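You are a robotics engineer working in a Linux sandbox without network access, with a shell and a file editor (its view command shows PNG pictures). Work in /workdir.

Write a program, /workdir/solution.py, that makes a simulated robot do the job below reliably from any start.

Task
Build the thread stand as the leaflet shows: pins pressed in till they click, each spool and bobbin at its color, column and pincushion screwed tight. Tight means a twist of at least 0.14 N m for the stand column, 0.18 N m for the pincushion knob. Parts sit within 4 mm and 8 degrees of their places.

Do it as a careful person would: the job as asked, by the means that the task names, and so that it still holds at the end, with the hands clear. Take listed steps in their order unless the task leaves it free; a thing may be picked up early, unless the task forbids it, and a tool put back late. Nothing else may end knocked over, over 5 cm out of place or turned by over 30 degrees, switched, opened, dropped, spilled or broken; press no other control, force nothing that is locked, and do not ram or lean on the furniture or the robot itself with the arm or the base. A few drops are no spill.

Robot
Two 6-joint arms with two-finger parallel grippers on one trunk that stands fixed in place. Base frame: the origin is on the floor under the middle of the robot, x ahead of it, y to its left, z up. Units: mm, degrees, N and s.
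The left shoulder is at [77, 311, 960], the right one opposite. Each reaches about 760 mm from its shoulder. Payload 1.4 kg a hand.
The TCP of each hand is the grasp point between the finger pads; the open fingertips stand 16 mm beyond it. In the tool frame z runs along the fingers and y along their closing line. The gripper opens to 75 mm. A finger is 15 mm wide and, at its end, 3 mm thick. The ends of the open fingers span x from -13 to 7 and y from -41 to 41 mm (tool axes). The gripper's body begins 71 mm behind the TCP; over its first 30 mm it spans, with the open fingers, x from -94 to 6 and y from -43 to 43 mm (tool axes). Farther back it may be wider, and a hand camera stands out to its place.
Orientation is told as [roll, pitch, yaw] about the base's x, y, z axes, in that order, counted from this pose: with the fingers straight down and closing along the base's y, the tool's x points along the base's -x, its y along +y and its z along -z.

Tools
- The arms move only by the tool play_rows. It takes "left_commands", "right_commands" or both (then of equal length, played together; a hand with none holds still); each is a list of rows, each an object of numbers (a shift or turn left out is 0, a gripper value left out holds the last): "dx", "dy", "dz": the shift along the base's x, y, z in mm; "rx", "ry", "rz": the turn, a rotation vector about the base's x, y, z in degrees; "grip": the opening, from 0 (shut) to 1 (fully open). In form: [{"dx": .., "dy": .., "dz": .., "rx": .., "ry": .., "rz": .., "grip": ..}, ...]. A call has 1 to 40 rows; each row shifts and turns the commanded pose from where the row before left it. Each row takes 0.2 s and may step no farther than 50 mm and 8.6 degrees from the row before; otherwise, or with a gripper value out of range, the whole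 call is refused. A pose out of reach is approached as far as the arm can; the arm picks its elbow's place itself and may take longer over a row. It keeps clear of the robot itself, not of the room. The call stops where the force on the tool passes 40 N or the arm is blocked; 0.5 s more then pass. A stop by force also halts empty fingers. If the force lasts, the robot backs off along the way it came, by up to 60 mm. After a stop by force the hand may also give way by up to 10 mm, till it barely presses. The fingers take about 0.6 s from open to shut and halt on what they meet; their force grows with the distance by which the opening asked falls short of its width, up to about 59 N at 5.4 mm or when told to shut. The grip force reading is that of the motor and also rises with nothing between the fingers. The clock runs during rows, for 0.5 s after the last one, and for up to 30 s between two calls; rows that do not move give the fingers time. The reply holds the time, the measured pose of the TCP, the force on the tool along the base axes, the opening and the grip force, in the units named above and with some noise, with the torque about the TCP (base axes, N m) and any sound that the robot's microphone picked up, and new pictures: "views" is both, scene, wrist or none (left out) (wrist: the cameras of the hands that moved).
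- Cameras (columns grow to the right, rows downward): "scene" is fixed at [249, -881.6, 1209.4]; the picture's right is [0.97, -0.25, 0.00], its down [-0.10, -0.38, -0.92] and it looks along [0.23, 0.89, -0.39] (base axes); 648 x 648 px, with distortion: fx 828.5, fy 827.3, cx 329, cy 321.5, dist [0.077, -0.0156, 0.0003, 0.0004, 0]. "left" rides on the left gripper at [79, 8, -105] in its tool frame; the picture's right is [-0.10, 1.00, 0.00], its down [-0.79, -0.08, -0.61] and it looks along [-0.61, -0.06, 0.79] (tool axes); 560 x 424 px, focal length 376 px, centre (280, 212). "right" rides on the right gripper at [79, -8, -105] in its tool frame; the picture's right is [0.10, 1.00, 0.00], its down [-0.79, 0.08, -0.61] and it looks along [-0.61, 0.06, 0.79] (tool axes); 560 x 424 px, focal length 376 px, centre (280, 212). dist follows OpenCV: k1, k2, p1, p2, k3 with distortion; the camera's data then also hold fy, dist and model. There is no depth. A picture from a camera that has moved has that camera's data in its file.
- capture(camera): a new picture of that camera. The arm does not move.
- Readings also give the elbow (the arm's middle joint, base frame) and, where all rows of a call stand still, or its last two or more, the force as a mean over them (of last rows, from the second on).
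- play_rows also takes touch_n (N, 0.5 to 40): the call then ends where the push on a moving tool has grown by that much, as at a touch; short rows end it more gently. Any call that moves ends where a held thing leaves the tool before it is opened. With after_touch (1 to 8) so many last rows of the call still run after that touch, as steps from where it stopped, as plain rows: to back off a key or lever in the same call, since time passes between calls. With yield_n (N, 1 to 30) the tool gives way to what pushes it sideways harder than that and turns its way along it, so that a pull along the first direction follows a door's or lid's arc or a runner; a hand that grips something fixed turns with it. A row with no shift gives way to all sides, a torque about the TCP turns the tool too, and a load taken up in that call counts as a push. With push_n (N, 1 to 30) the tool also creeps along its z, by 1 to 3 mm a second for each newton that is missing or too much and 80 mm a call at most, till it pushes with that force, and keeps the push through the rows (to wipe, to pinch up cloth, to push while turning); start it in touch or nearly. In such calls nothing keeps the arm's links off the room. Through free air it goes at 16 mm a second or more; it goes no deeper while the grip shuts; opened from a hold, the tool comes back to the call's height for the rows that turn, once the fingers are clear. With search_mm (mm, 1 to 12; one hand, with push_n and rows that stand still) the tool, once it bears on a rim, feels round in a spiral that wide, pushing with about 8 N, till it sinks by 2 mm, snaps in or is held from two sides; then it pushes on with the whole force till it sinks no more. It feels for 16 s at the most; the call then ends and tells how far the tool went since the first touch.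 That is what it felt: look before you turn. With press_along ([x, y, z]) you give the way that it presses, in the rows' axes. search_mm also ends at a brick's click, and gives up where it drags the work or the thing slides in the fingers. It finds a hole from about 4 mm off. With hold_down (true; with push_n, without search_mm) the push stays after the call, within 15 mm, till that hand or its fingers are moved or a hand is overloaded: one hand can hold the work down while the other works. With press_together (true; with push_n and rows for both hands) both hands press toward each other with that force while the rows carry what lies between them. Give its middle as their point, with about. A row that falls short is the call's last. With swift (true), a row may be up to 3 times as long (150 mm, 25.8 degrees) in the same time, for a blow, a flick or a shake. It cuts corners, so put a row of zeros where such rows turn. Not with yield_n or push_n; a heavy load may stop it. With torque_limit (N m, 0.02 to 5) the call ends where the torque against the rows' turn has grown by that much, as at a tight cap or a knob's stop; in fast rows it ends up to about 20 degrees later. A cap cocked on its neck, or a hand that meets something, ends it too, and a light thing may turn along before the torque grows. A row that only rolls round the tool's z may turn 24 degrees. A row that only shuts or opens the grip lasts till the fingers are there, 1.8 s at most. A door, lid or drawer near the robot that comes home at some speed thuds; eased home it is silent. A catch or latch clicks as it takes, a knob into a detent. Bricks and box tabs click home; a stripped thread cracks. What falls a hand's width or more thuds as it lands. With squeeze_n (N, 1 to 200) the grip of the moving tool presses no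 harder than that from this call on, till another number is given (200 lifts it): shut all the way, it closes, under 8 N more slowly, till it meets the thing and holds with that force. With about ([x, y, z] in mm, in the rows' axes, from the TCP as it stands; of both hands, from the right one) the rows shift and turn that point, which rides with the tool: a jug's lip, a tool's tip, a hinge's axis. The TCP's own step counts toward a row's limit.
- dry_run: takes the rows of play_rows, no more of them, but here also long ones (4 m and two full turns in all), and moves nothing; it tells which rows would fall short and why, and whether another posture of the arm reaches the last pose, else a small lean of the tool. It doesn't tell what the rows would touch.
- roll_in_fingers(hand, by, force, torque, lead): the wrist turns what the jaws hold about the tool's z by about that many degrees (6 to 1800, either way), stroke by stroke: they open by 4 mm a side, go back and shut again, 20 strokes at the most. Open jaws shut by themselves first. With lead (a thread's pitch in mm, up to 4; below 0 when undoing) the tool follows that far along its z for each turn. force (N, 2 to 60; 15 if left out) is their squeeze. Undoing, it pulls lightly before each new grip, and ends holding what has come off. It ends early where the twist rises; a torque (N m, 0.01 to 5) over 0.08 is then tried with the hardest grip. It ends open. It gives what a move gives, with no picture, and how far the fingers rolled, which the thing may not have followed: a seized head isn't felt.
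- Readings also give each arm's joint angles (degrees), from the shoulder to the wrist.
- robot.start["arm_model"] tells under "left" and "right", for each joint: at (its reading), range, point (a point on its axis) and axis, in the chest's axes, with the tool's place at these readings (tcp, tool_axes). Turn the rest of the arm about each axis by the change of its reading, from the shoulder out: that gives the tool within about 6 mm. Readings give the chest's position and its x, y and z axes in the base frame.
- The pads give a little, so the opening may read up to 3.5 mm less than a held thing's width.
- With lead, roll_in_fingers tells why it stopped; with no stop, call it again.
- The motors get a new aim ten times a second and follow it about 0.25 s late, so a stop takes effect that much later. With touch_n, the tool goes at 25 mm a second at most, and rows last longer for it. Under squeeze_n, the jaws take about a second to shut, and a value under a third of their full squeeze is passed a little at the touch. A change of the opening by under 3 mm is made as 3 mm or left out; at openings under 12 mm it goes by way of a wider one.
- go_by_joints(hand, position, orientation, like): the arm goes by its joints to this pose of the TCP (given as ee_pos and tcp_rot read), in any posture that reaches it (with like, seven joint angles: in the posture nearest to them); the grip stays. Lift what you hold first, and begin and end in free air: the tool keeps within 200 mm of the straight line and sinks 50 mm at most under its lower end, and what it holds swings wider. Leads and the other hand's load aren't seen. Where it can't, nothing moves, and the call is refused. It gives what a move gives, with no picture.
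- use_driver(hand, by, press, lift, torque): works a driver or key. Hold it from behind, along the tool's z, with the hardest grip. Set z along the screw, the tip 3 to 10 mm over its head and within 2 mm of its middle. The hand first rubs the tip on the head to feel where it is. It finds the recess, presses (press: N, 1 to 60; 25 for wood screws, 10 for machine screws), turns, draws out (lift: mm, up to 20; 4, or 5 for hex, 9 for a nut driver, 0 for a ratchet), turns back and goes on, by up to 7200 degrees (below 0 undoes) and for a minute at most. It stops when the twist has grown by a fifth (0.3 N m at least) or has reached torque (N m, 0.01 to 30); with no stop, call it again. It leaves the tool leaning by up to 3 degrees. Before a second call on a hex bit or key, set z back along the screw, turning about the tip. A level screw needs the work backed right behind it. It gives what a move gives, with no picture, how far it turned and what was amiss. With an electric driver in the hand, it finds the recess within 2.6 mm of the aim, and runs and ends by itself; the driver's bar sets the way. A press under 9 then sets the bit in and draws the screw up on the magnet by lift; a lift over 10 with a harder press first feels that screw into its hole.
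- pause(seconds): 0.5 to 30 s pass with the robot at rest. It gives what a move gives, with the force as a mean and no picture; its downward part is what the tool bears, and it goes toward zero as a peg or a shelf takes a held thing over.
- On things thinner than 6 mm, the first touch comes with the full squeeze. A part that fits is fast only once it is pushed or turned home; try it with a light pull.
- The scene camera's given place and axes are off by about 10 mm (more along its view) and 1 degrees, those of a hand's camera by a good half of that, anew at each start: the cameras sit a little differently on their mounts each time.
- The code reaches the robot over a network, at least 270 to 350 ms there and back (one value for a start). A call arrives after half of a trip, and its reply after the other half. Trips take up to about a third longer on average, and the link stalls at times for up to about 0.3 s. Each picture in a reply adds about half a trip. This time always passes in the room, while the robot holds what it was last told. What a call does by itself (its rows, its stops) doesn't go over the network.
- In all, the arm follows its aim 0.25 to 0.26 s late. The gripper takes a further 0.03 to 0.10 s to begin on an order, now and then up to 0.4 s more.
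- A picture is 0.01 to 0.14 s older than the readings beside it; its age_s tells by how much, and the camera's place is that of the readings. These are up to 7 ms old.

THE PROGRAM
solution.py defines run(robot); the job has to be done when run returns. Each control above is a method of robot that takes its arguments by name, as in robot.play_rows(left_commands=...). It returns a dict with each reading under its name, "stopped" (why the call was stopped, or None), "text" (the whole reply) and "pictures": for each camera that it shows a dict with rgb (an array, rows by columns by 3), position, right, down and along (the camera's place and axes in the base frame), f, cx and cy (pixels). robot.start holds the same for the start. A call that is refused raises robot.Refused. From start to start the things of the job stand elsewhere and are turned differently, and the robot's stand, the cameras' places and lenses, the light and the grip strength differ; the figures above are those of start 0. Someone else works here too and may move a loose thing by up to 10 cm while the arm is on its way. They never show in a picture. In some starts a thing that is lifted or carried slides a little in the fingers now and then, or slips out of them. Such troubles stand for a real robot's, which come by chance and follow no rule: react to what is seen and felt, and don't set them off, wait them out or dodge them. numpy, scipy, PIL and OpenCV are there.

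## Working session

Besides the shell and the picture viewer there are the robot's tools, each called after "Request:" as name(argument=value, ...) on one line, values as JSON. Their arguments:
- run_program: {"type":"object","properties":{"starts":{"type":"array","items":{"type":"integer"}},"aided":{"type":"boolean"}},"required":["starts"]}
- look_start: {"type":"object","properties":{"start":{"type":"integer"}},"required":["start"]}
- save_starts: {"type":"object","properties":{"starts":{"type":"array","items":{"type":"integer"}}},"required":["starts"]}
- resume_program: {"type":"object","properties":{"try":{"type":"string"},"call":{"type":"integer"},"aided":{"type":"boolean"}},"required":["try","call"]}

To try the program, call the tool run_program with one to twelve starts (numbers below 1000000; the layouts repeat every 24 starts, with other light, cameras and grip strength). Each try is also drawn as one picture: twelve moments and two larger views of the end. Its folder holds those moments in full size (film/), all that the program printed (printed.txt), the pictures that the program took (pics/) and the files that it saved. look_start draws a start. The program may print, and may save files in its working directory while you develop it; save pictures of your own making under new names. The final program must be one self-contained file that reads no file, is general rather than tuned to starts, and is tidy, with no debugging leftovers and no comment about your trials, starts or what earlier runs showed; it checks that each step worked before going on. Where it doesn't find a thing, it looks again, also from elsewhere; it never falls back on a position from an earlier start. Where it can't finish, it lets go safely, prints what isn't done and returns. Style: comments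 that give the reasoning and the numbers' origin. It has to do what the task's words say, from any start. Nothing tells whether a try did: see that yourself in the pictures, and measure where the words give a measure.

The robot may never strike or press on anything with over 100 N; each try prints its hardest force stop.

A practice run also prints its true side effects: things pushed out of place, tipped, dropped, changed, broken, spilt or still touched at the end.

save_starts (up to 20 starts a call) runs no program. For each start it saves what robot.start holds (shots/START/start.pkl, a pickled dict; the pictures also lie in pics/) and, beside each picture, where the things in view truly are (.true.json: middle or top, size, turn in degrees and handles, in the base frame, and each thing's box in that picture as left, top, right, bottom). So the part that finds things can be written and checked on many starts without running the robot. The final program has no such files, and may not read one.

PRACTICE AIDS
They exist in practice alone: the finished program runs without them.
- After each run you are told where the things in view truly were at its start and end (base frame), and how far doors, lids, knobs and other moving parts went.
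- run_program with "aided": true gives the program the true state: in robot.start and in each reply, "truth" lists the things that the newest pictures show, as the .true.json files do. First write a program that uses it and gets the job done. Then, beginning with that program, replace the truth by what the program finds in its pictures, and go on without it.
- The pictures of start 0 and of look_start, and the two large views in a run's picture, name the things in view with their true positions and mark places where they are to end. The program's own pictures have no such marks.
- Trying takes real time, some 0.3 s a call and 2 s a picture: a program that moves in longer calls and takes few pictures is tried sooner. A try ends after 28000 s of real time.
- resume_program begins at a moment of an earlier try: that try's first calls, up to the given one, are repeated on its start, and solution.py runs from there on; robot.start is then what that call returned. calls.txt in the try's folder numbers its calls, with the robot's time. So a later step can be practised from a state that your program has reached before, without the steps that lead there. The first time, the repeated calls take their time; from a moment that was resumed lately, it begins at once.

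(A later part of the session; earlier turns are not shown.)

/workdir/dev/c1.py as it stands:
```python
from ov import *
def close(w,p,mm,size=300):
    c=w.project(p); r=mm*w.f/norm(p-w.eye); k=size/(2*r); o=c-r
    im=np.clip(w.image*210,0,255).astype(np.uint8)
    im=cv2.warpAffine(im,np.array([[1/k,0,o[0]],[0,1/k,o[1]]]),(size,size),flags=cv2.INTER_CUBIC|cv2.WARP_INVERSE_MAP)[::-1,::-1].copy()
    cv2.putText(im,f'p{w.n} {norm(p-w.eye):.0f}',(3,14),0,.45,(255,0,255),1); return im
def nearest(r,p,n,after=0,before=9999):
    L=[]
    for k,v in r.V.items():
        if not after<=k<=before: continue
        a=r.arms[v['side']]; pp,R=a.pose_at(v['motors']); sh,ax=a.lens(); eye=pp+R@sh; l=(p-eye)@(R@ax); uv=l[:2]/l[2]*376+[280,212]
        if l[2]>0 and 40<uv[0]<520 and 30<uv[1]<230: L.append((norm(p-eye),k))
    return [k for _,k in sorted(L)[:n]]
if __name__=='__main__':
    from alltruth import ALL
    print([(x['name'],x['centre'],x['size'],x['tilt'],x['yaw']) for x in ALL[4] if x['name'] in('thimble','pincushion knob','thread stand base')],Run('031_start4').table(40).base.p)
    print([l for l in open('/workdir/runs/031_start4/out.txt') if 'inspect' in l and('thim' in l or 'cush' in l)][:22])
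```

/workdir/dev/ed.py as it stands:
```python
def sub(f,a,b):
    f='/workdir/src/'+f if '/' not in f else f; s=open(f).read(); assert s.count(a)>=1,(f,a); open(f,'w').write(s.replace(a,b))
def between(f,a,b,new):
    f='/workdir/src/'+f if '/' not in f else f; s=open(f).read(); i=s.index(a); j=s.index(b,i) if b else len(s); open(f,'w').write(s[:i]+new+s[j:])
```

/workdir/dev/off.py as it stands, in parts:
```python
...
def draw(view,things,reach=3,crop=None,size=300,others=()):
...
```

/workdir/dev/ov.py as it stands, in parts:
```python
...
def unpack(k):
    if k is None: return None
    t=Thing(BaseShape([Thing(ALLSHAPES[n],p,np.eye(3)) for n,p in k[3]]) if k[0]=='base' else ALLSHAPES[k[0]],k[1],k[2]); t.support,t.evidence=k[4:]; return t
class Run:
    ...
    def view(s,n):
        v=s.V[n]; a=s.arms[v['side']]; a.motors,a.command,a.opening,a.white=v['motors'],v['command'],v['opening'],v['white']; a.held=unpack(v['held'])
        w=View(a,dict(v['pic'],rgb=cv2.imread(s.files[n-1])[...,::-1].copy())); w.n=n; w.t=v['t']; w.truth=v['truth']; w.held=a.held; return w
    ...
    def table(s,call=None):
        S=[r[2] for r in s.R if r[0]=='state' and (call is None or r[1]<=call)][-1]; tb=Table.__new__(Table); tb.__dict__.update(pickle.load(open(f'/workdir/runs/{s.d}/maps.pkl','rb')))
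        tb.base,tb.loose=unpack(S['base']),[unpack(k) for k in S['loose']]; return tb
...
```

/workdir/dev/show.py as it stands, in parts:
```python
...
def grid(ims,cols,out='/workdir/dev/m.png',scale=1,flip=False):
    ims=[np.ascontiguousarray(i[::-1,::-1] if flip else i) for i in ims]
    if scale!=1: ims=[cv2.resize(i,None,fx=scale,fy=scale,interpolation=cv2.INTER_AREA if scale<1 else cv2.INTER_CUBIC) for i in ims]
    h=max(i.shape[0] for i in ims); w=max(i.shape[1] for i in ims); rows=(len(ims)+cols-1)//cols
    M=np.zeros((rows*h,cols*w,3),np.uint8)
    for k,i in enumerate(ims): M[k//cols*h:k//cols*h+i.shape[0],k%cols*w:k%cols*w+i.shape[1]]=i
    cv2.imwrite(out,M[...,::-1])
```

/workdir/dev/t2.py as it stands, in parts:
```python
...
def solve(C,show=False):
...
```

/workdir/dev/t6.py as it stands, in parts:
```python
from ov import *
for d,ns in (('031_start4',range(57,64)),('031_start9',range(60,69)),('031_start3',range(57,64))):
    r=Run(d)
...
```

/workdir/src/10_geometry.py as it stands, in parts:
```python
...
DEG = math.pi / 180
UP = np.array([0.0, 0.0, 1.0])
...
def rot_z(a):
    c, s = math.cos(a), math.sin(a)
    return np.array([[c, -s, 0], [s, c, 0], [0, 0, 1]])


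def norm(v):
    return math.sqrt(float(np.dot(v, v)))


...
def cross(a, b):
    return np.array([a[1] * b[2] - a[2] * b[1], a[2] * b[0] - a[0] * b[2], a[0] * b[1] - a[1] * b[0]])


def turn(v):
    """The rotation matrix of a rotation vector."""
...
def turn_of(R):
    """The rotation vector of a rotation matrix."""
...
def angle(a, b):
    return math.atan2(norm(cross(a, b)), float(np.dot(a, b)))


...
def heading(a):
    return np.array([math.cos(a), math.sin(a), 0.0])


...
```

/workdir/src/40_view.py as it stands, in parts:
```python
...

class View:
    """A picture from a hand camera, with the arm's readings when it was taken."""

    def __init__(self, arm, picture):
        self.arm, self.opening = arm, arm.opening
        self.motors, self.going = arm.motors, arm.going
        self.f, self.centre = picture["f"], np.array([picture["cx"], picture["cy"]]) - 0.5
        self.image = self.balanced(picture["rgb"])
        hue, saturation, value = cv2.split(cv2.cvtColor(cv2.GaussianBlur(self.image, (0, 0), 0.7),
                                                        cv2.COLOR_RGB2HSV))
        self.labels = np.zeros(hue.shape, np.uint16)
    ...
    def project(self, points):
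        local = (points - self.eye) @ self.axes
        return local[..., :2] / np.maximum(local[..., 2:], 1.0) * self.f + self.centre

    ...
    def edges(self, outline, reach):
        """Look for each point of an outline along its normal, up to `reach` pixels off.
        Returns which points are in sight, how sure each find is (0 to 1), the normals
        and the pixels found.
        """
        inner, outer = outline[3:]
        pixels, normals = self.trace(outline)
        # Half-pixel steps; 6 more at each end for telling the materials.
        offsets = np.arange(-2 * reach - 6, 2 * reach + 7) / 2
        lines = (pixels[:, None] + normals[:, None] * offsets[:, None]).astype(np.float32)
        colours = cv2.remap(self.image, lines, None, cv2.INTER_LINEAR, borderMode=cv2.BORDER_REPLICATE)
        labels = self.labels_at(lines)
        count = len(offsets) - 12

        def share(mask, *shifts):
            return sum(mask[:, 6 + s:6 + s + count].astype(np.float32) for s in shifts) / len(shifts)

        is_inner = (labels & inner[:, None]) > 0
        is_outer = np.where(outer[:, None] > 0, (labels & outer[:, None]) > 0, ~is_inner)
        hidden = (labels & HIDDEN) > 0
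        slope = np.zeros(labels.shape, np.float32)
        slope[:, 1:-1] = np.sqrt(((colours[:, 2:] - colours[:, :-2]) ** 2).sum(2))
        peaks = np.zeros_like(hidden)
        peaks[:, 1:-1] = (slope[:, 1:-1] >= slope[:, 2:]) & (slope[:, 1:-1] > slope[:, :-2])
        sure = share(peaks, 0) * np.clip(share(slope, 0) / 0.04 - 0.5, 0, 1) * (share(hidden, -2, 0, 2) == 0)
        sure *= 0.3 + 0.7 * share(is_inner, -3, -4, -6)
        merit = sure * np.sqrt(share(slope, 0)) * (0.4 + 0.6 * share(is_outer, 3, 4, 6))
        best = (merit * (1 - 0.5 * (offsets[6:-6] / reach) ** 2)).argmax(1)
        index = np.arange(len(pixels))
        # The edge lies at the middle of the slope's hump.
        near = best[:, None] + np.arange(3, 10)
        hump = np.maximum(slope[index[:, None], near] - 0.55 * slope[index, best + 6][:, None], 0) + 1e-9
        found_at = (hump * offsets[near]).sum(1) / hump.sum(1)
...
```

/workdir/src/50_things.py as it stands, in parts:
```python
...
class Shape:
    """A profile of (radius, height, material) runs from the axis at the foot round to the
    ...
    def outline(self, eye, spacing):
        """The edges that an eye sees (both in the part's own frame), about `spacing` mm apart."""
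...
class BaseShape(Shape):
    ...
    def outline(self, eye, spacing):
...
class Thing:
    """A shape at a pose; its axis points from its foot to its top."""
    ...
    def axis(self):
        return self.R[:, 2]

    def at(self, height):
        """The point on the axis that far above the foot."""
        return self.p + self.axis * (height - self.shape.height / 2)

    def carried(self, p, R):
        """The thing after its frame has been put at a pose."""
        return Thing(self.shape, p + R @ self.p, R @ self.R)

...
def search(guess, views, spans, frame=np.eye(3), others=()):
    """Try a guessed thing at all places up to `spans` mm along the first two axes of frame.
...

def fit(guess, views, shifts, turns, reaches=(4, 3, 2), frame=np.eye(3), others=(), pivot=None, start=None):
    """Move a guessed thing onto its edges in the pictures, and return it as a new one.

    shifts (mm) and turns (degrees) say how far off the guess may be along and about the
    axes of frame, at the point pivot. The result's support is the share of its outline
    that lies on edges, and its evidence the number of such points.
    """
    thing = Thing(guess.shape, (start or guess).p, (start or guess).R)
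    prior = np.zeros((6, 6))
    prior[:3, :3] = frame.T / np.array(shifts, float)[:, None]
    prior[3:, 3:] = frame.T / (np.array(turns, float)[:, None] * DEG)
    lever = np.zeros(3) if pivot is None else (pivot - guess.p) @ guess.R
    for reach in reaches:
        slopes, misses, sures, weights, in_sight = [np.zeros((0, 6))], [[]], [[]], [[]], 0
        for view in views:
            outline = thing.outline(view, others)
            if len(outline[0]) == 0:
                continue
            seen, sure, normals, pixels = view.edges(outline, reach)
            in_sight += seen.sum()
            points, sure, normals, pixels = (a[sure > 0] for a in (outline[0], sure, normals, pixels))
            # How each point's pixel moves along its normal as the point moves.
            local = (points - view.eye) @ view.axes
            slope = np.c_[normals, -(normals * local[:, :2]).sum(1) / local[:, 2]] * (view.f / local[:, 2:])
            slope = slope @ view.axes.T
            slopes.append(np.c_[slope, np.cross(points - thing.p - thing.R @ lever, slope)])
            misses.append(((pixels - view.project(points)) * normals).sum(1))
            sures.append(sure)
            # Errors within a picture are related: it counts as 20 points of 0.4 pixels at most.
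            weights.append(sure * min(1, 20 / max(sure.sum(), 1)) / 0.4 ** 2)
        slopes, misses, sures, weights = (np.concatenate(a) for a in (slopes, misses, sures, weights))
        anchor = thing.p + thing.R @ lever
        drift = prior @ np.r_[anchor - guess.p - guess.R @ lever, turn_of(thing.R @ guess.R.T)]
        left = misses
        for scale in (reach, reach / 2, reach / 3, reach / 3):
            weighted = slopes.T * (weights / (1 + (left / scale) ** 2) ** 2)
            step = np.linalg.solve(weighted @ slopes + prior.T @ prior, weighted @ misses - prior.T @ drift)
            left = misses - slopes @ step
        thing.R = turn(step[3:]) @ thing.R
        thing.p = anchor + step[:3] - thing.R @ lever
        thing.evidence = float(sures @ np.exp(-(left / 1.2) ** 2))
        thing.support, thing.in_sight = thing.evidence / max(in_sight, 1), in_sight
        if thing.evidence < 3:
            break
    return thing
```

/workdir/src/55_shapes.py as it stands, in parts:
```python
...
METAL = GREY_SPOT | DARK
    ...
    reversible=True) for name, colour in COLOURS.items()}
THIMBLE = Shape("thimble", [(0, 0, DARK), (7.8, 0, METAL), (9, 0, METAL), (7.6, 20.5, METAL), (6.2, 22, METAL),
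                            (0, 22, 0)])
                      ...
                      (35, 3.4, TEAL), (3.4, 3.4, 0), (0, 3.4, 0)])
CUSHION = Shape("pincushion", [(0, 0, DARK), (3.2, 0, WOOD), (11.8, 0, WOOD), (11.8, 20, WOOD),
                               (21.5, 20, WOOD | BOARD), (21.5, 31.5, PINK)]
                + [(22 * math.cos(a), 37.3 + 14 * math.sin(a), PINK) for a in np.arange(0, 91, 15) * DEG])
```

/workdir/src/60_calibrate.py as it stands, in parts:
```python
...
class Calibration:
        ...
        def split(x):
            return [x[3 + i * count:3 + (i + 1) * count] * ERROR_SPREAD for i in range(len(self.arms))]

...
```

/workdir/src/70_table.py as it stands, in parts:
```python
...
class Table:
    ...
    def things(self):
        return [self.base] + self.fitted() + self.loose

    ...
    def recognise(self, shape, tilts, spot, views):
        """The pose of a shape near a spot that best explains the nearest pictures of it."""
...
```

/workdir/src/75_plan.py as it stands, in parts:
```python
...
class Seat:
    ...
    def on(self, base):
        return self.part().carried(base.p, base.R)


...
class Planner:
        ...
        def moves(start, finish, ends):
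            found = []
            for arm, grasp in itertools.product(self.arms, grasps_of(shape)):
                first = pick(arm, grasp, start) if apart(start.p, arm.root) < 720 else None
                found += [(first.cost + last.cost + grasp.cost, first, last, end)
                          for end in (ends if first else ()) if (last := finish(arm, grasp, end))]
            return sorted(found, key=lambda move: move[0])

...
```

View /workdir/dev/m.png

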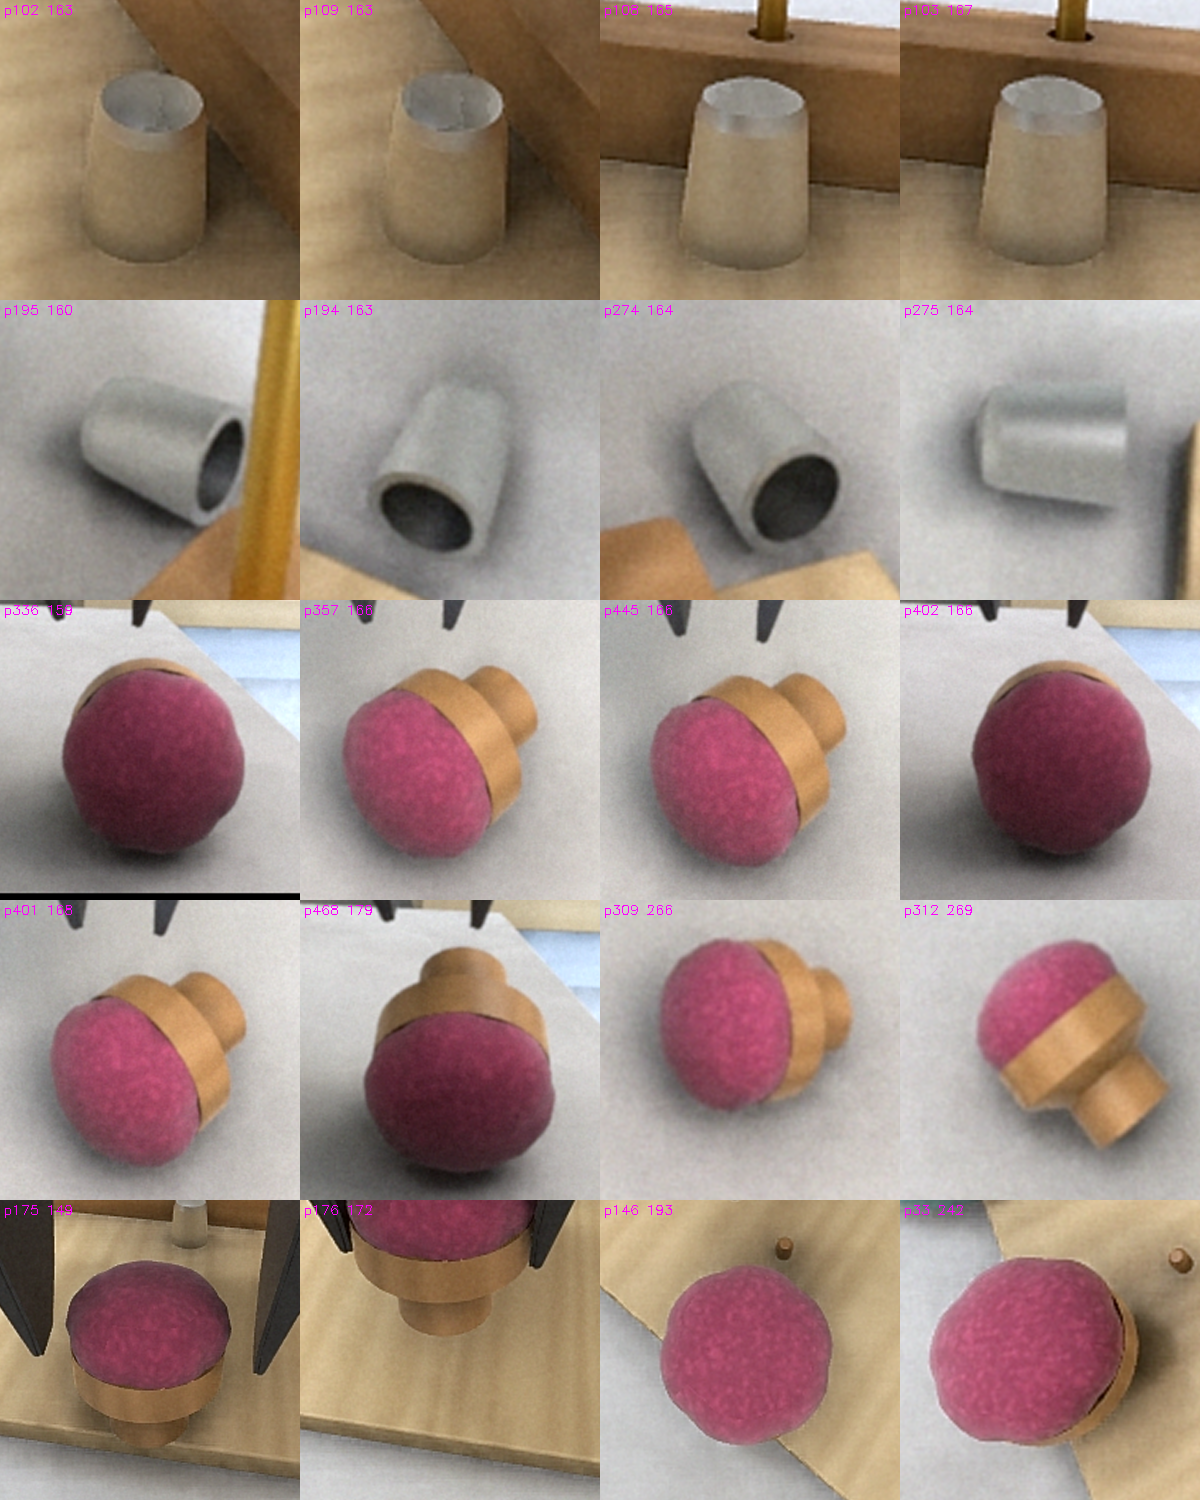

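```bash
cd /workdir/dev
cat > c2.py <<'E'
from c1 import *
r3,r4=Run('031_start3'),Run('031_start4')
def prof(make,x0,cases,its=5,reach=4):
    x=np.array(x0,float); things=[c[0] for c in cases]
    for it in range(its):
        sh=make(x); J=[];M=[];W=[]
        for i,(g,views) in enumerate(cases):
            t=things[i]=fit(Thing(sh,things[i].p,things[i].R),views,(5,5,5),(8,8,8),(6,4,3))
            for w in views:
                ol=t.outline(w); seen,sure,n,px=w.edges(ol,reach); miss=((px-w.project(ol[0]))*n).sum(1)*norm(w.eye-t.p)/w.f
                loc=(ol[0]-t.p)@t.R; rr,zz=np.hypot(loc[:,0],loc[:,1]),loc[:,2]
                # position along the profile
                d=np.array([np.hypot(*(np.c_[rr,zz]-(c+run*np.clip((np.c_[rr,zz]-c)@run,0,L)[:,None])).T) for c,run,L in zip(sh.corners[:-1],sh.runs,sh.lengths)]); k=d.argmin(0)
                s=np.clip(((np.c_[rr,zz]-sh.corners[k])*sh.runs[k]).sum(1)/sh.lengths[k],0,1)
                cols=[]
                for j in range(len(x)):
                    y=x.copy(); y[j]+=.1; c2=make(y,True); c2=c2-[0,sh.height/2]; dc=(c2[k]*(1-s[:,None])+c2[k+1]*s[:,None]-sh.corners[k]*(1-s[:,None])-sh.corners[k+1]*s[:,None])
                    dp=np.c_[dc[:,0]*loc[:,0]/rr,dc[:,0]*loc[:,1]/rr,dc[:,1]]@t.R.T
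                    cols.append(((w.project(ol[0]+dp)-w.project(ol[0]))*n).sum(1)*norm(w.eye-t.p)/w.f/.1)
                pose=np.zeros((len(miss),6*len(cases)))
                for j in range(6):
                    dp=np.eye(3)[j]*.1 if j<3 else np.cross(np.eye(3)[j-3]*.005,ol[0]-t.p)
                    pose[:,6*i+j]=((w.project(ol[0]+dp)-w.project(ol[0]))*n).sum(1)*norm(w.eye-t.p)/w.f/.1
                J.append(np.c_[np.array(cols).T,pose]); M.append(miss); W.append(sure/(1+(miss/.7)**2))
        J,M,W=np.vstack(J),np.concatenate(M),np.concatenate(W)
        st=np.linalg.solve((J.T*W)@J+.5*np.eye(J.shape[1]),(J.T*W)@M); x+=st[:len(x)]
        print(x,['%.2f t%.0f z%.1f'%(t.support,angle(t.axis,UP)/DEG,t.p[2]) for t in things])
    return x,things
def cush(x,raw=False):
    nr,nh,ch,rr,rh,dc,da,top=x
    P=[(0,0,DARK),(3.2,0,WOOD),(nr,0,WOOD),(nr,nh,WOOD),(rr,ch,WOOD|BOARD),(rr,rh,PINK)]+[(da*math.cos(a),dc+(top-dc)*math.sin(a),PINK) for a in np.arange(0,91,15)*DEG]
    return np.array([p[:2] for p in P]) if raw else Shape('pincushion',P)
def thim(x,raw=False):
    ri,ro,r1,h1,r2,top=x; A=0x3fff
    P=[(0,0,DARK),(ri,0,A),(ro,0,A),(r1,h1,GREY_SPOT|PALE),(r2,top,GREY_SPOT|PALE),(0,top,0)]
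    return np.array([p[:2] for p in P]) if raw else Shape('thimble',P)
if __name__=='__main__':
    tb=r4.table(); x0=[11.8,14,20,21.5,31.5,37,22,51]; sh=cush(x0); o=[]
    V4=[r4.view(k) for k in(336,357,468,309,312,310,311)]; V3=[r3.view(k) for k in(146,147,175,176)]
    g4=tb.recognise(sh,(100,),np.array([304,-532,770.]),V4); g3=Thing(sh,[338.2,-281.7,782],np.eye(3))
    x,T=prof(cush,x0,[(g4,V4),(g3,V3)])
    o+=[draw(w,[T[0]],crop=(T[0].p,42))[::-1,::-1] for w in V4[:5]]+[draw(w,[T[1]],crop=(T[1].p,42))[::-1,::-1] for w in V3[1:]]
    x0=[7.2,9,7.5,20,6.5,22]; sh=thim(x0)
    V4=[r4.view(k) for k in(194,274,275)]; V3=[r3.view(k) for k in(102,103)]
    g4=tb.recognise(sh,(94,),np.array([510,-411,758.]),V4); g3=Thing(sh,[460.7,-276.7,768],np.eye(3))
    x,T=prof(thim,x0,[(g4,V4),(g3,V3)],reach=3)
    o+=[draw(w,[T[0]],crop=(T[0].p,22))[::-1,::-1] for w in V4[:2]]+[draw(w,[T[1]],crop=(T[1].p,22))[::-1,::-1] for w in V3]
    grid(o,4)
E
python c2.py
```

```text
[11.76 14.   20.26 21.5  31.67 36.18 21.96 51.02] ['0.22 t89 z772.8', '0.27 t1 z782.3']
[11.72 14.08 20.4  21.47 31.88 35.58 21.97 51.13] ['0.23 t87 z772.8', '0.29 t0 z782.4']
[11.67 14.03 20.48 21.43 31.96 35.14 21.97 51.3 ] ['0.24 t87 z772.6', '0.30 t1 z782.5']
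[11.64 14.07 20.56 21.4  32.09 34.93 21.97 51.4 ] ['0.24 t86 z772.7', '0.31 t1 z782.5']
[11.61 14.09 20.58 21.36 32.18 34.93 21.95 51.49] ['0.24 t86 z772.5', '0.31 t2 z782.4']
[ 7.2   8.87  7.69 19.6   6.81 21.76] ['0.47 t84 z758.8', '0.60 t4 z766.7']
[ 7.2   8.76  7.77 19.19  6.99 21.53] ['0.44 t84 z758.5', '0.69 t2 z766.4']
[ 7.2   8.66  7.83 18.5   7.05 21.39] ['0.45 t85 z758.1', '0.74 t1 z766.4']
[ 7.2   8.62  7.88 17.93  7.04 21.3 ] ['0.46 t85 z757.9', '0.74 t1 z766.4']
[ 7.2   8.54  7.98 17.61  7.   21.21] ['0.46 t85 z757.4', '0.76 t1 z766.4']
```

View /workdir/dev/m.png

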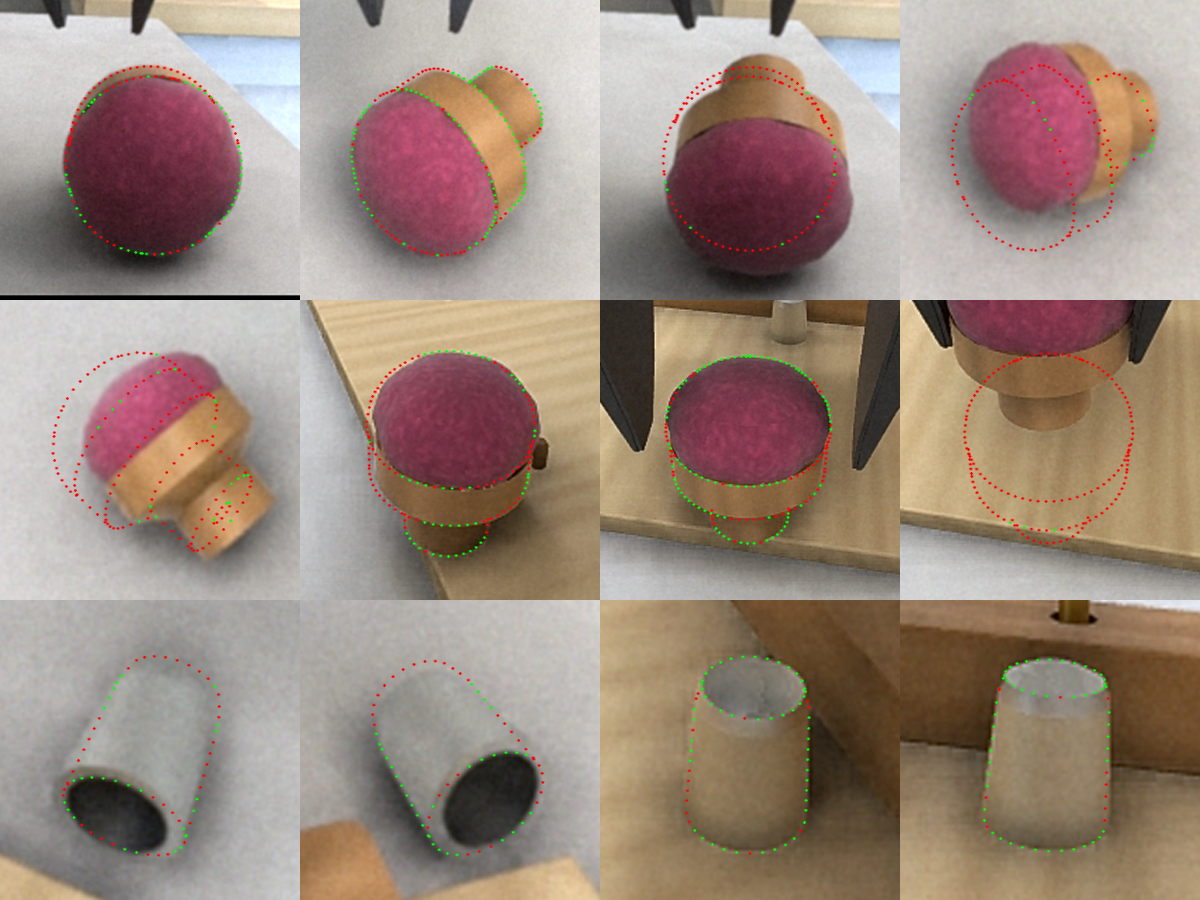

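```bash
cd /workdir/dev; python - <<'E'
from c2 import *
sh=cush([11.7,14,20.5,21.4,32,35.5,22,51.3]); tb=r4.table()
ks=sorted(nearest(r4,np.array([304,-532,770.]),200))
g=tb.recognise(sh,(100,),np.array([304,-532,770.]),[r4.view(336),r4.view(357)])
for k in ks[:12]+ks[12::3]:
    w=r4.view(k)
    T=[search(Thing(sh,g.p,rot_z(a*DEG)@g.R),[w],(18,18)) for a in(-20,0,20)]; t=max((fit(t,[w],(6,6,.3),(6,6,15),(6,4,3,2)) for t in T),key=merit)
    print(k,'t%.0f'%w.t,t.p,'tilt %.0f bear %.0f s%.2f'%(angle(t.axis,UP)/DEG,math.atan2(*t.axis[1::-1])/DEG,t.support),(w.motors/DEG).round(),[(x['centre'],x['tilt']) for x in w.truth if 'cush' in x['name']])
E
```

```text
10 t43 [ 307.76 -536.65  772.61] tilt 72 bear 85 s0.64 [-16.  16.  99.  54. -11.  43.] []
11 t46 [ 308.05 -537.67  772.63] tilt 74 bear 84 s0.61 [  0.  12.  90.  70. -13.  59.] []
12 t48 [ 306.66 -534.72  772.58] tilt 67 bear 81 s0.66 [  0.  -3. 106.  63.  -7.  29.] []
14 t56 [ 306.78 -535.06  772.63] tilt 73 bear 80 s0.63 [ 25. -10. 112.  69. -12.  53.] []
115 t994 [ 307.83 -541.2   772.65] tilt 85 bear 92 s0.61 [ 22.   9. 110.  52. -31.  84.] []
135 t1082 [ 306.12 -536.16  772.59] tilt 73 bear 75 s0.57 [-16.  15. 100.  49. -12.  46.] []
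136 t1084 [ 308.98 -537.17  772.61] tilt 75 bear 87 s0.58 [  1.  12.  90.  66. -14.  63.] []
219 t1555 [ 307.95 -536.76  772.62] tilt 72 bear 85 s0.61 [-15.  15. 100.  50. -12.  46.] []
220 t1558 [ 309.18 -537.2   772.6 ] tilt 75 bear 89 s0.56 [  1.  12.  90.  66. -14.  63.] []
245 t1667 [ 308.46 -536.75  772.66] tilt 71 bear 92 s0.61 [-15.  15. 100.  49. -12.  46.] []
246 t1670 [ 309.28 -537.99  772.63] tilt 74 bear 90 s0.60 [  1.  12.  90.  66. -14.  63.] []
267 t1761 [ 308.43 -536.19  772.65] tilt 71 bear 90 s0.63 [-15.  15. 100.  49. -12.  47.] []
268 t1763 [ 307.09 -537.35  772.61] tilt 73 bear 73 s0.52 [  1.  12.  90.  66. -14.  63.] []
309 t2010 [ 308.98 -538.11  772.62] tilt 66 bear 82 s0.75 [-41.   3. 118.  40.  -2.   6.] []
312 t2024 [ 309.22 -535.11  772.57] tilt 84 bear 71 s0.40 [-51.  12. 108.  54.  13. -79.] []
328 t2096 [ 307.63 -536.43  772.59] tilt 70 bear 86 s0.63 [-16.  15. 100.  49. -11.  46.] []
336 t2127 [ 304.84 -528.88  772.94] tilt 86 bear 81 s0.43 [-27.  19. 126.  17. -44.  74.] []
357 t2218 [ 304.07 -529.08  772.51] tilt 86 bear 83 s0.62 [-42.  23. 115.  24.  -5.  19.] []
373 t2289 [ 302.31 -527.17  772.58] tilt 86 bear 83 s0.70 [  1.  12.  90.  66. -14.  63.] []
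394 t2381 [ 301.71 -527.06  772.56] tilt 86 bear 83 s0.72 [-16.  15. 100.  50. -12.  46.] []
402 t2412 [ 301.9  -528.55  772.69] tilt 86 bear 82 s0.47 [-26.  17. 128.  17. -44.  75.] []
423 t2503 [ 300.93 -528.98  772.43] tilt 86 bear 83 s0.63 [-42.  22. 116.  23.  -5.  18.] []
439 t2574 [ 302.7  -527.11  772.59] tilt 86 bear 83 s0.72 [  1.  12.  90.  66. -14.  63.] []
460 t2667 [ 302.85 -516.13  772.6 ] tilt 107 bear 80 s0.51 [-16.  15. 100.  50. -12.  46.] []
468 t2697 [ 302.52 -520.14  772.93] tilt 107 bear 78 s0.29 [-24.  15. 130.  17. -45.  75.] []
```

```bash
cd /workdir/dev; python - <<'E'
from c2 import *
tb=r4.table(); x0=[11.7,14,20.5,21.4,32,35.5,22,51.3]; sh=cush(x0); o=[]
C=[]
for r,ks,tl,p in((r4,(307,308),70,[308,-537,770]),(r4,(313,314),70,[308,-537,770]),(r4,(357,358),86,[304,-530,770]),(r4,(401,402),86,[302,-528,770]),(r3,(146,147),0,[338.2,-281.7,782]),(r3,(172,173),0,[338.2,-281.7,782])):
    V=[r.view(k) for k in ks]; t=r.table(); t.loose=[]; C.append((t.recognise(sh,(tl,),np.array(p,float),V),V))
x,T=prof(cush,x0,C,its=6)
for t,(g,V) in zip(T,C): o+=[draw(w,[t],crop=(t.p,42))[::-1,::-1] for w in V]
grid(o,4)
E
```

```text
[11.73 13.73 19.93 21.14 31.45 35.73 21.9  50.76] ['0.44 t63 z774.3', '0.54 t65 z773.0', '0.31 t87 z772.8', '0.52 t86 z772.0', '0.43 t4 z782.0', '0.52 t1 z780.8']
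[11.72 13.61 19.51 20.93 31.02 35.85 21.83 50.43] ['0.47 t64 z774.4', '0.56 t65 z773.3', '0.32 t87 z773.1', '0.50 t86 z772.1', '0.43 t4 z782.1', '0.49 t1 z780.6']
[11.71 13.45 19.24 20.8  30.74 35.91 21.79 50.22] ['0.50 t65 z774.6', '0.60 t65 z773.4', '0.33 t88 z773.3', '0.48 t86 z772.4', '0.43 t4 z782.3', '0.47 t1 z780.7']
[11.7  13.42 19.1  20.69 30.6  36.03 21.76 50.08] ['0.51 t65 z774.7', '0.62 t65 z773.5', '0.33 t88 z773.5', '0.49 t87 z772.4', '0.43 t4 z782.4', '0.48 t1 z780.7']
[11.68 13.42 19.01 20.63 30.5  36.08 21.74 50.05] ['0.52 t65 z774.8', '0.63 t66 z773.6', '0.34 t88 z773.6', '0.49 t87 z772.5', '0.43 t4 z782.5', '0.47 t1 z780.7']
[11.67 13.41 18.94 20.58 30.42 36.13 21.73 50.01] ['0.52 t65 z774.8', '0.64 t66 z773.6', '0.34 t88 z773.6', '0.49 t87 z772.6', '0.44 t4 z782.5', '0.45 t1 z780.7']
```

View /workdir/dev/m.png

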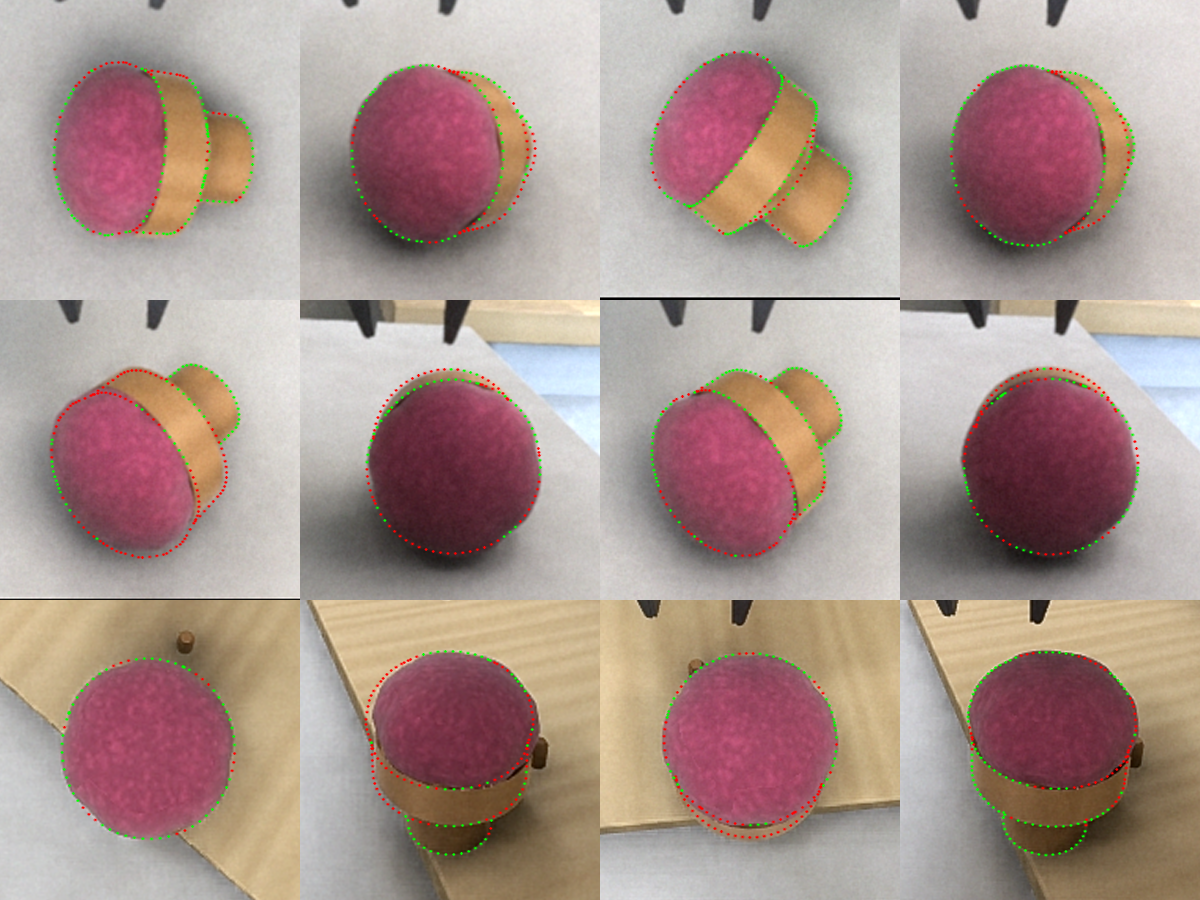

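```bash
cd /workdir/dev; cp -r ../src /workdir/dev/src_ctx3; python - <<'E'
from ed import *
between('50_things.py','def fit(guess',None,'''def fit(guess, views, shifts, turns, reaches=(4, 3, 2), frame=np.eye(3), others=(), pivot=None, start=None):
    """Move a guessed thing onto its edges in the pictures, and return it as a new one.

    shifts (mm) and turns (degrees) say how far off the guess may be along and about the
    axes of frame, at the point pivot. The thing is placed as the last picture shows it; the
    other cameras may be a millimetre off. The result's evidence is the number of its
    outline's points that lie on edges, and its support their share.
    """
    thing = Thing(guess.shape, (start or guess).p, (start or guess).R)
    views, offsets = [copy.copy(view) for view in views], np.zeros(3 * len(views) - 3)
    prior = np.eye(6 + len(offsets))
    prior[:3, :3] = frame.T / np.array(shifts, float)[:, None]
    prior[3:6, 3:6] = frame.T / (np.array(turns, float)[:, None] * DEG)
    lever = np.zeros(3) if pivot is None else (pivot - guess.p) @ guess.R
    for reach in reaches:
        anchor = thing.p + thing.R @ lever
        slopes, misses, sures, weights, in_sight = [np.zeros((0, len(prior)))], [[]], [[]], [[]], 0
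        for index, view in enumerate(views):
            outline = thing.outline(view, others)
            if len(outline[0]) == 0:
                continue
            # Cloth is lumpy by about a millimetre.
            rough = 1 + (outline[3] == PINK) * 0.8 * view.f / norm(view.eye - thing.p)
            seen, sure, normals, pixels = view.edges(outline, max(reach, round(rough.max())))
            in_sight += seen.sum()
            points, sure, normals, pixels, rough = (a[sure > 0] for a in (outline[0], sure, normals, pixels, rough))
            # How each point's pixel moves along its normal as the point moves.
            local = (points - view.eye) @ view.axes
            slope = np.c_[normals, -(normals * local[:, :2]).sum(1) / local[:, 2]] * (view.f / local[:, 2:])
            slope = slope @ view.axes.T / rough[:, None]
            slopes.append(np.c_[slope, np.cross(points - anchor, slope), np.kron(np.eye(len(views))[index, :-1], slope)])
            misses.append(((pixels - view.project(points)) * normals).sum(1) / rough)
            sures.append(sure)
            # Errors within a picture are related: it counts as 20 points of 0.4 pixels at most.
            weights.append(sure * min(1, 20 / max(sure.sum(), 1)) / 0.4 ** 2)
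        slopes, misses, sures, weights = (np.concatenate(a) for a in (slopes, misses, sures, weights))
        drift = prior @ np.r_[anchor - guess.p - guess.R @ lever, turn_of(thing.R @ guess.R.T), offsets]
        left = misses
        for scale in (reach, reach / 2, reach / 3, reach / 3):
            weighted = slopes.T * (weights / (1 + (left / scale) ** 2) ** 2)
            step = np.linalg.solve(weighted @ slopes + prior.T @ prior, weighted @ misses - prior.T @ drift)
            left = misses - slopes @ step
        thing.R = turn(step[3:6]) @ thing.R
        thing.p = anchor + step[:3] - thing.R @ lever
        offsets += step[6:]
        for view, shift in zip(views, step[6:].reshape(-1, 3)):
            view.eye = view.eye - shift
        thing.evidence = float(sures @ np.exp(-(left / 1.2) ** 2))
        thing.support, thing.in_sight = thing.evidence / max(in_sight, 1), in_sight
        if thing.evidence < 3:
            break
    return thing
''')
sub('40_view.py','''        colours = cv2.remap(self.image, lines, None, cv2.INTER_LINEAR, borderMode=cv2.BORDER_REPLICATE)
''','''        # Three lines side by side even out the grain.
        aside = (normals[:, None, ::-1] * [1.2, -1.2]).astype(np.float32)
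        colours = sum(cv2.remap(self.image, lines + k * aside, None, cv2.INTER_LINEAR, borderMode=cv2.BORDER_REPLICATE)
                      for k in (-1, 0, 1)) / 3
''')
sub('40_view.py','np.clip(share(slope, 0) / 0.04 - 0.5, 0, 1)','np.clip(share(slope, 0) / FAINT - 0.5, 0, 1)')
sub('40_view.py','''

class View:''','''FAINT = 0.04


class View:''')
sub('55_shapes.py','''CUSHION = Shape("pincushion", [(0, 0, DARK), (3.2, 0, WOOD), (11.8, 0, WOOD), (11.8, 20, WOOD),
                               (21.5, 20, WOOD | BOARD), (21.5, 31.5, PINK)]
                + [(22 * math.cos(a), 37.3 + 14 * math.sin(a), PINK) for a in np.arange(0, 91, 15) * DEG])''','''CUSHION = Shape("pincushion", [(0, 0, DARK), (3.2, 0, WOOD), (11.8, 0, WOOD), (11.8, 13.5, WOOD),
                               (20.8, 19, WOOD | BOARD), (20.8, 30.5, PINK)]
                + [(22 * math.cos(a), 36.2 + 14.3 * math.sin(a), PINK) for a in np.arange(0, 91, 15) * DEG])''')
between('55_shapes.py','THIMBLE = ','DISH = ','''# The thimble's side mirrors whatever it stands on.
MIRROR = METAL | PALE | BOARD | WOOD
THIMBLE = Shape("thimble", [(0, 0, DARK), (7, 0, MIRROR), (8.9, 0, MIRROR), (7.8, 19, MIRROR),
                            (6.9, 22, METAL | PALE), (0, 22, 0)])
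''')
E
cat > e1.py <<'E'
"""support of true fits vs phantoms, in recorded views"""
from ov import *
import off,collections
rng=np.random.default_rng(0); cases=[]
for d in('031_start1','031_start3','031_start4','031_start9'):
    r=Run(d); seen=collections.Counter()
    for rec in r.R:
        if rec[0]=='fit' and rec[2] in('held','reach3','reach4','base') and rec[3] and rec[3][4]>.28:
            t=unpack(rec[3]); k=(t.shape.name.split()[-1],rec[2][:4]); seen[k]+=1
            if seen[k]<=4 and k[0]!='thimble': cases.append((k,t,r.view(rec[1])))
r3,r4=Run('031_start3'),Run('031_start4')
for r,ks,p,tl in((r3,(102,103,108,109),[460.7,-276.7,767.5],0),(r4,(194,195,274,275),[510,-411,758],94)):
    tb=r.table(); tb.loose=[]; V=[r.view(k) for k in ks]; t=tb.recognise(THIMBLE,(tl,),np.array(p),V)
    cases+=[(('thimble',str(tl)),search(t,[w],(3,3)),w) for w in V]
G=[[t.carried(heading(rng.uniform(0,7))*(t.shape.size+rng.uniform(8,30)),np.eye(3)) for _ in range(3)] for k,t,w in cases]
for F in eval(sys.argv[1]):
    off.FAINT=F; S=collections.defaultdict(list); P=collections.defaultdict(list)
    for (k,t,w),gs in zip(cases,G):
        S[k].append(fit(t,[w],(2,2,2),(2,2,2)).support)
        P[k]+=[x.support for g in gs if (x:=fit(search(g,[w],(6,6)),[w],(3,3,1),(1,1,4))).in_sight>20]
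    print(F,'; '.join('%s %s %.2f/%.2f|%.2f/%.2f'%(*k,min(S[k]),np.median(S[k]),np.median(P[k] or [0]),max(P[k] or [0])) for k in sorted(S)))
E
python e1.py '[.04,.03,.022,.016]'
```

```text
0.04 base base 0.70/0.90|0.06/0.11; bobbin held 0.65/0.70|0.10/0.31; bobbin reac 0.76/0.77|0.06/0.14; column held 0.54/0.63|0.07/0.17; column reac 0.59/0.65|0.06/0.48; dish held 0.79/0.81|0.08/0.12; dish reac 0.80/0.84|0.07/0.11; pin held 0.63/0.88|0.07/0.30; pin reac 0.65/0.69|0.02/0.56; pincushion held 0.72/0.74|0.11/0.22; pincushion reac 0.71/0.73|0.12/0.14; spool held 0.45/0.48|0.11/0.19; spool reac 0.53/0.57|0.16/0.42; thimble 0 0.73/0.74|0.20/0.27; thimble 94 0.56/0.60|0.13/0.29
0.03 base base 0.72/0.90|0.08/0.14; bobbin held 0.66/0.71|0.11/0.33; bobbin reac 0.77/0.79|0.09/0.19; column held 0.58/0.65|0.10/0.24; column reac 0.65/0.68|0.09/0.55; dish held 0.83/0.84|0.11/0.17; dish reac 0.83/0.86|0.10/0.16; pin held 0.65/0.88|0.09/0.32; pin reac 0.65/0.70|0.05/0.57; pincushion held 0.72/0.75|0.14/0.25; pincushion reac 0.74/0.76|0.16/0.17; spool held 0.45/0.48|0.15/0.25; spool reac 0.54/0.57|0.21/0.42; thimble 0 0.74/0.77|0.24/0.31; thimble 94 0.63/0.66|0.24/0.42
0.022 base base 0.75/0.90|0.12/0.18; bobbin held 0.66/0.71|0.13/0.35; bobbin reac 0.77/0.79|0.12/0.26; column held 0.61/0.66|0.13/0.33; column reac 0.68/0.69|0.12/0.61; dish held 0.83/0.85|0.15/0.25; dish reac 0.84/0.87|0.16/0.23; pin held 0.66/0.88|0.11/0.36; pin reac 0.65/0.72|0.09/0.54; pincushion held 0.72/0.74|0.19/0.26; pincushion reac 0.75/0.76|0.19/0.21; spool held 0.45/0.49|0.19/0.34; spool reac 0.54/0.58|0.25/0.43; thimble 0 0.78/0.81|0.31/0.36; thimble 94 0.65/0.69|0.37/0.50
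0.016 base base 0.77/0.90|0.16/0.23; bobbin held 0.66/0.71|0.15/0.37; bobbin reac 0.78/0.80|0.16/0.32; column held 0.62/0.67|0.16/0.40; column reac 0.68/0.69|0.15/0.64; dish held 0.83/0.86|0.22/0.31; dish reac 0.84/0.88|0.20/0.28; pin held 0.67/0.88|0.14/0.40; pin reac 0.66/0.73|0.15/0.52; pincushion held 0.72/0.74|0.24/0.34; pincushion reac 0.75/0.76|0.24/0.26; spool held 0.45/0.49|0.23/0.41; spool reac 0.55/0.58|0.27/0.43; thimble 0 0.78/0.82|0.38/0.42; thimble 94 0.68/0.69|0.48/0.59
```

```bash
cd /workdir/dev; python - <<'E'
from ed import *
sub('40_view.py','FAINT = 0.04\n','')
sub('40_view.py','/ FAINT -','/ 0.035 -')
from c2 import *
o=[]; seen={}
for r in(r3,r4):
    for rec in r.R:
        if rec[0]=='fit' and rec[3] and rec[2] in('held','reach3','inspect') and 'spool' in rec[3][0] and rec[3][4]>.3:
            k=(r.d,rec[2]); seen[k]=seen.get(k,0)+1
            if seen[k]<=(2 if rec[2]!='held' else 1):
                w=r.view(rec[1]); t=fit(unpack(rec[3]),[w],(2,2,2),(2,2,2)); o.append(draw(w,[t],crop=(t.p,32),size=380)[::-1,::-1])
r1=Run('031_start1'); w=r1.view(41); t=w.held.carried(*w.tool); t=fit(t,[w],(1,1,1),(3,3,2)); print(t.support); o=o[:7]+[draw(w,[t],crop=(t.at(20),45),size=380)[::-1,::-1]]
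grid(o,4)
E
```

```text
0.2612927356205629
```

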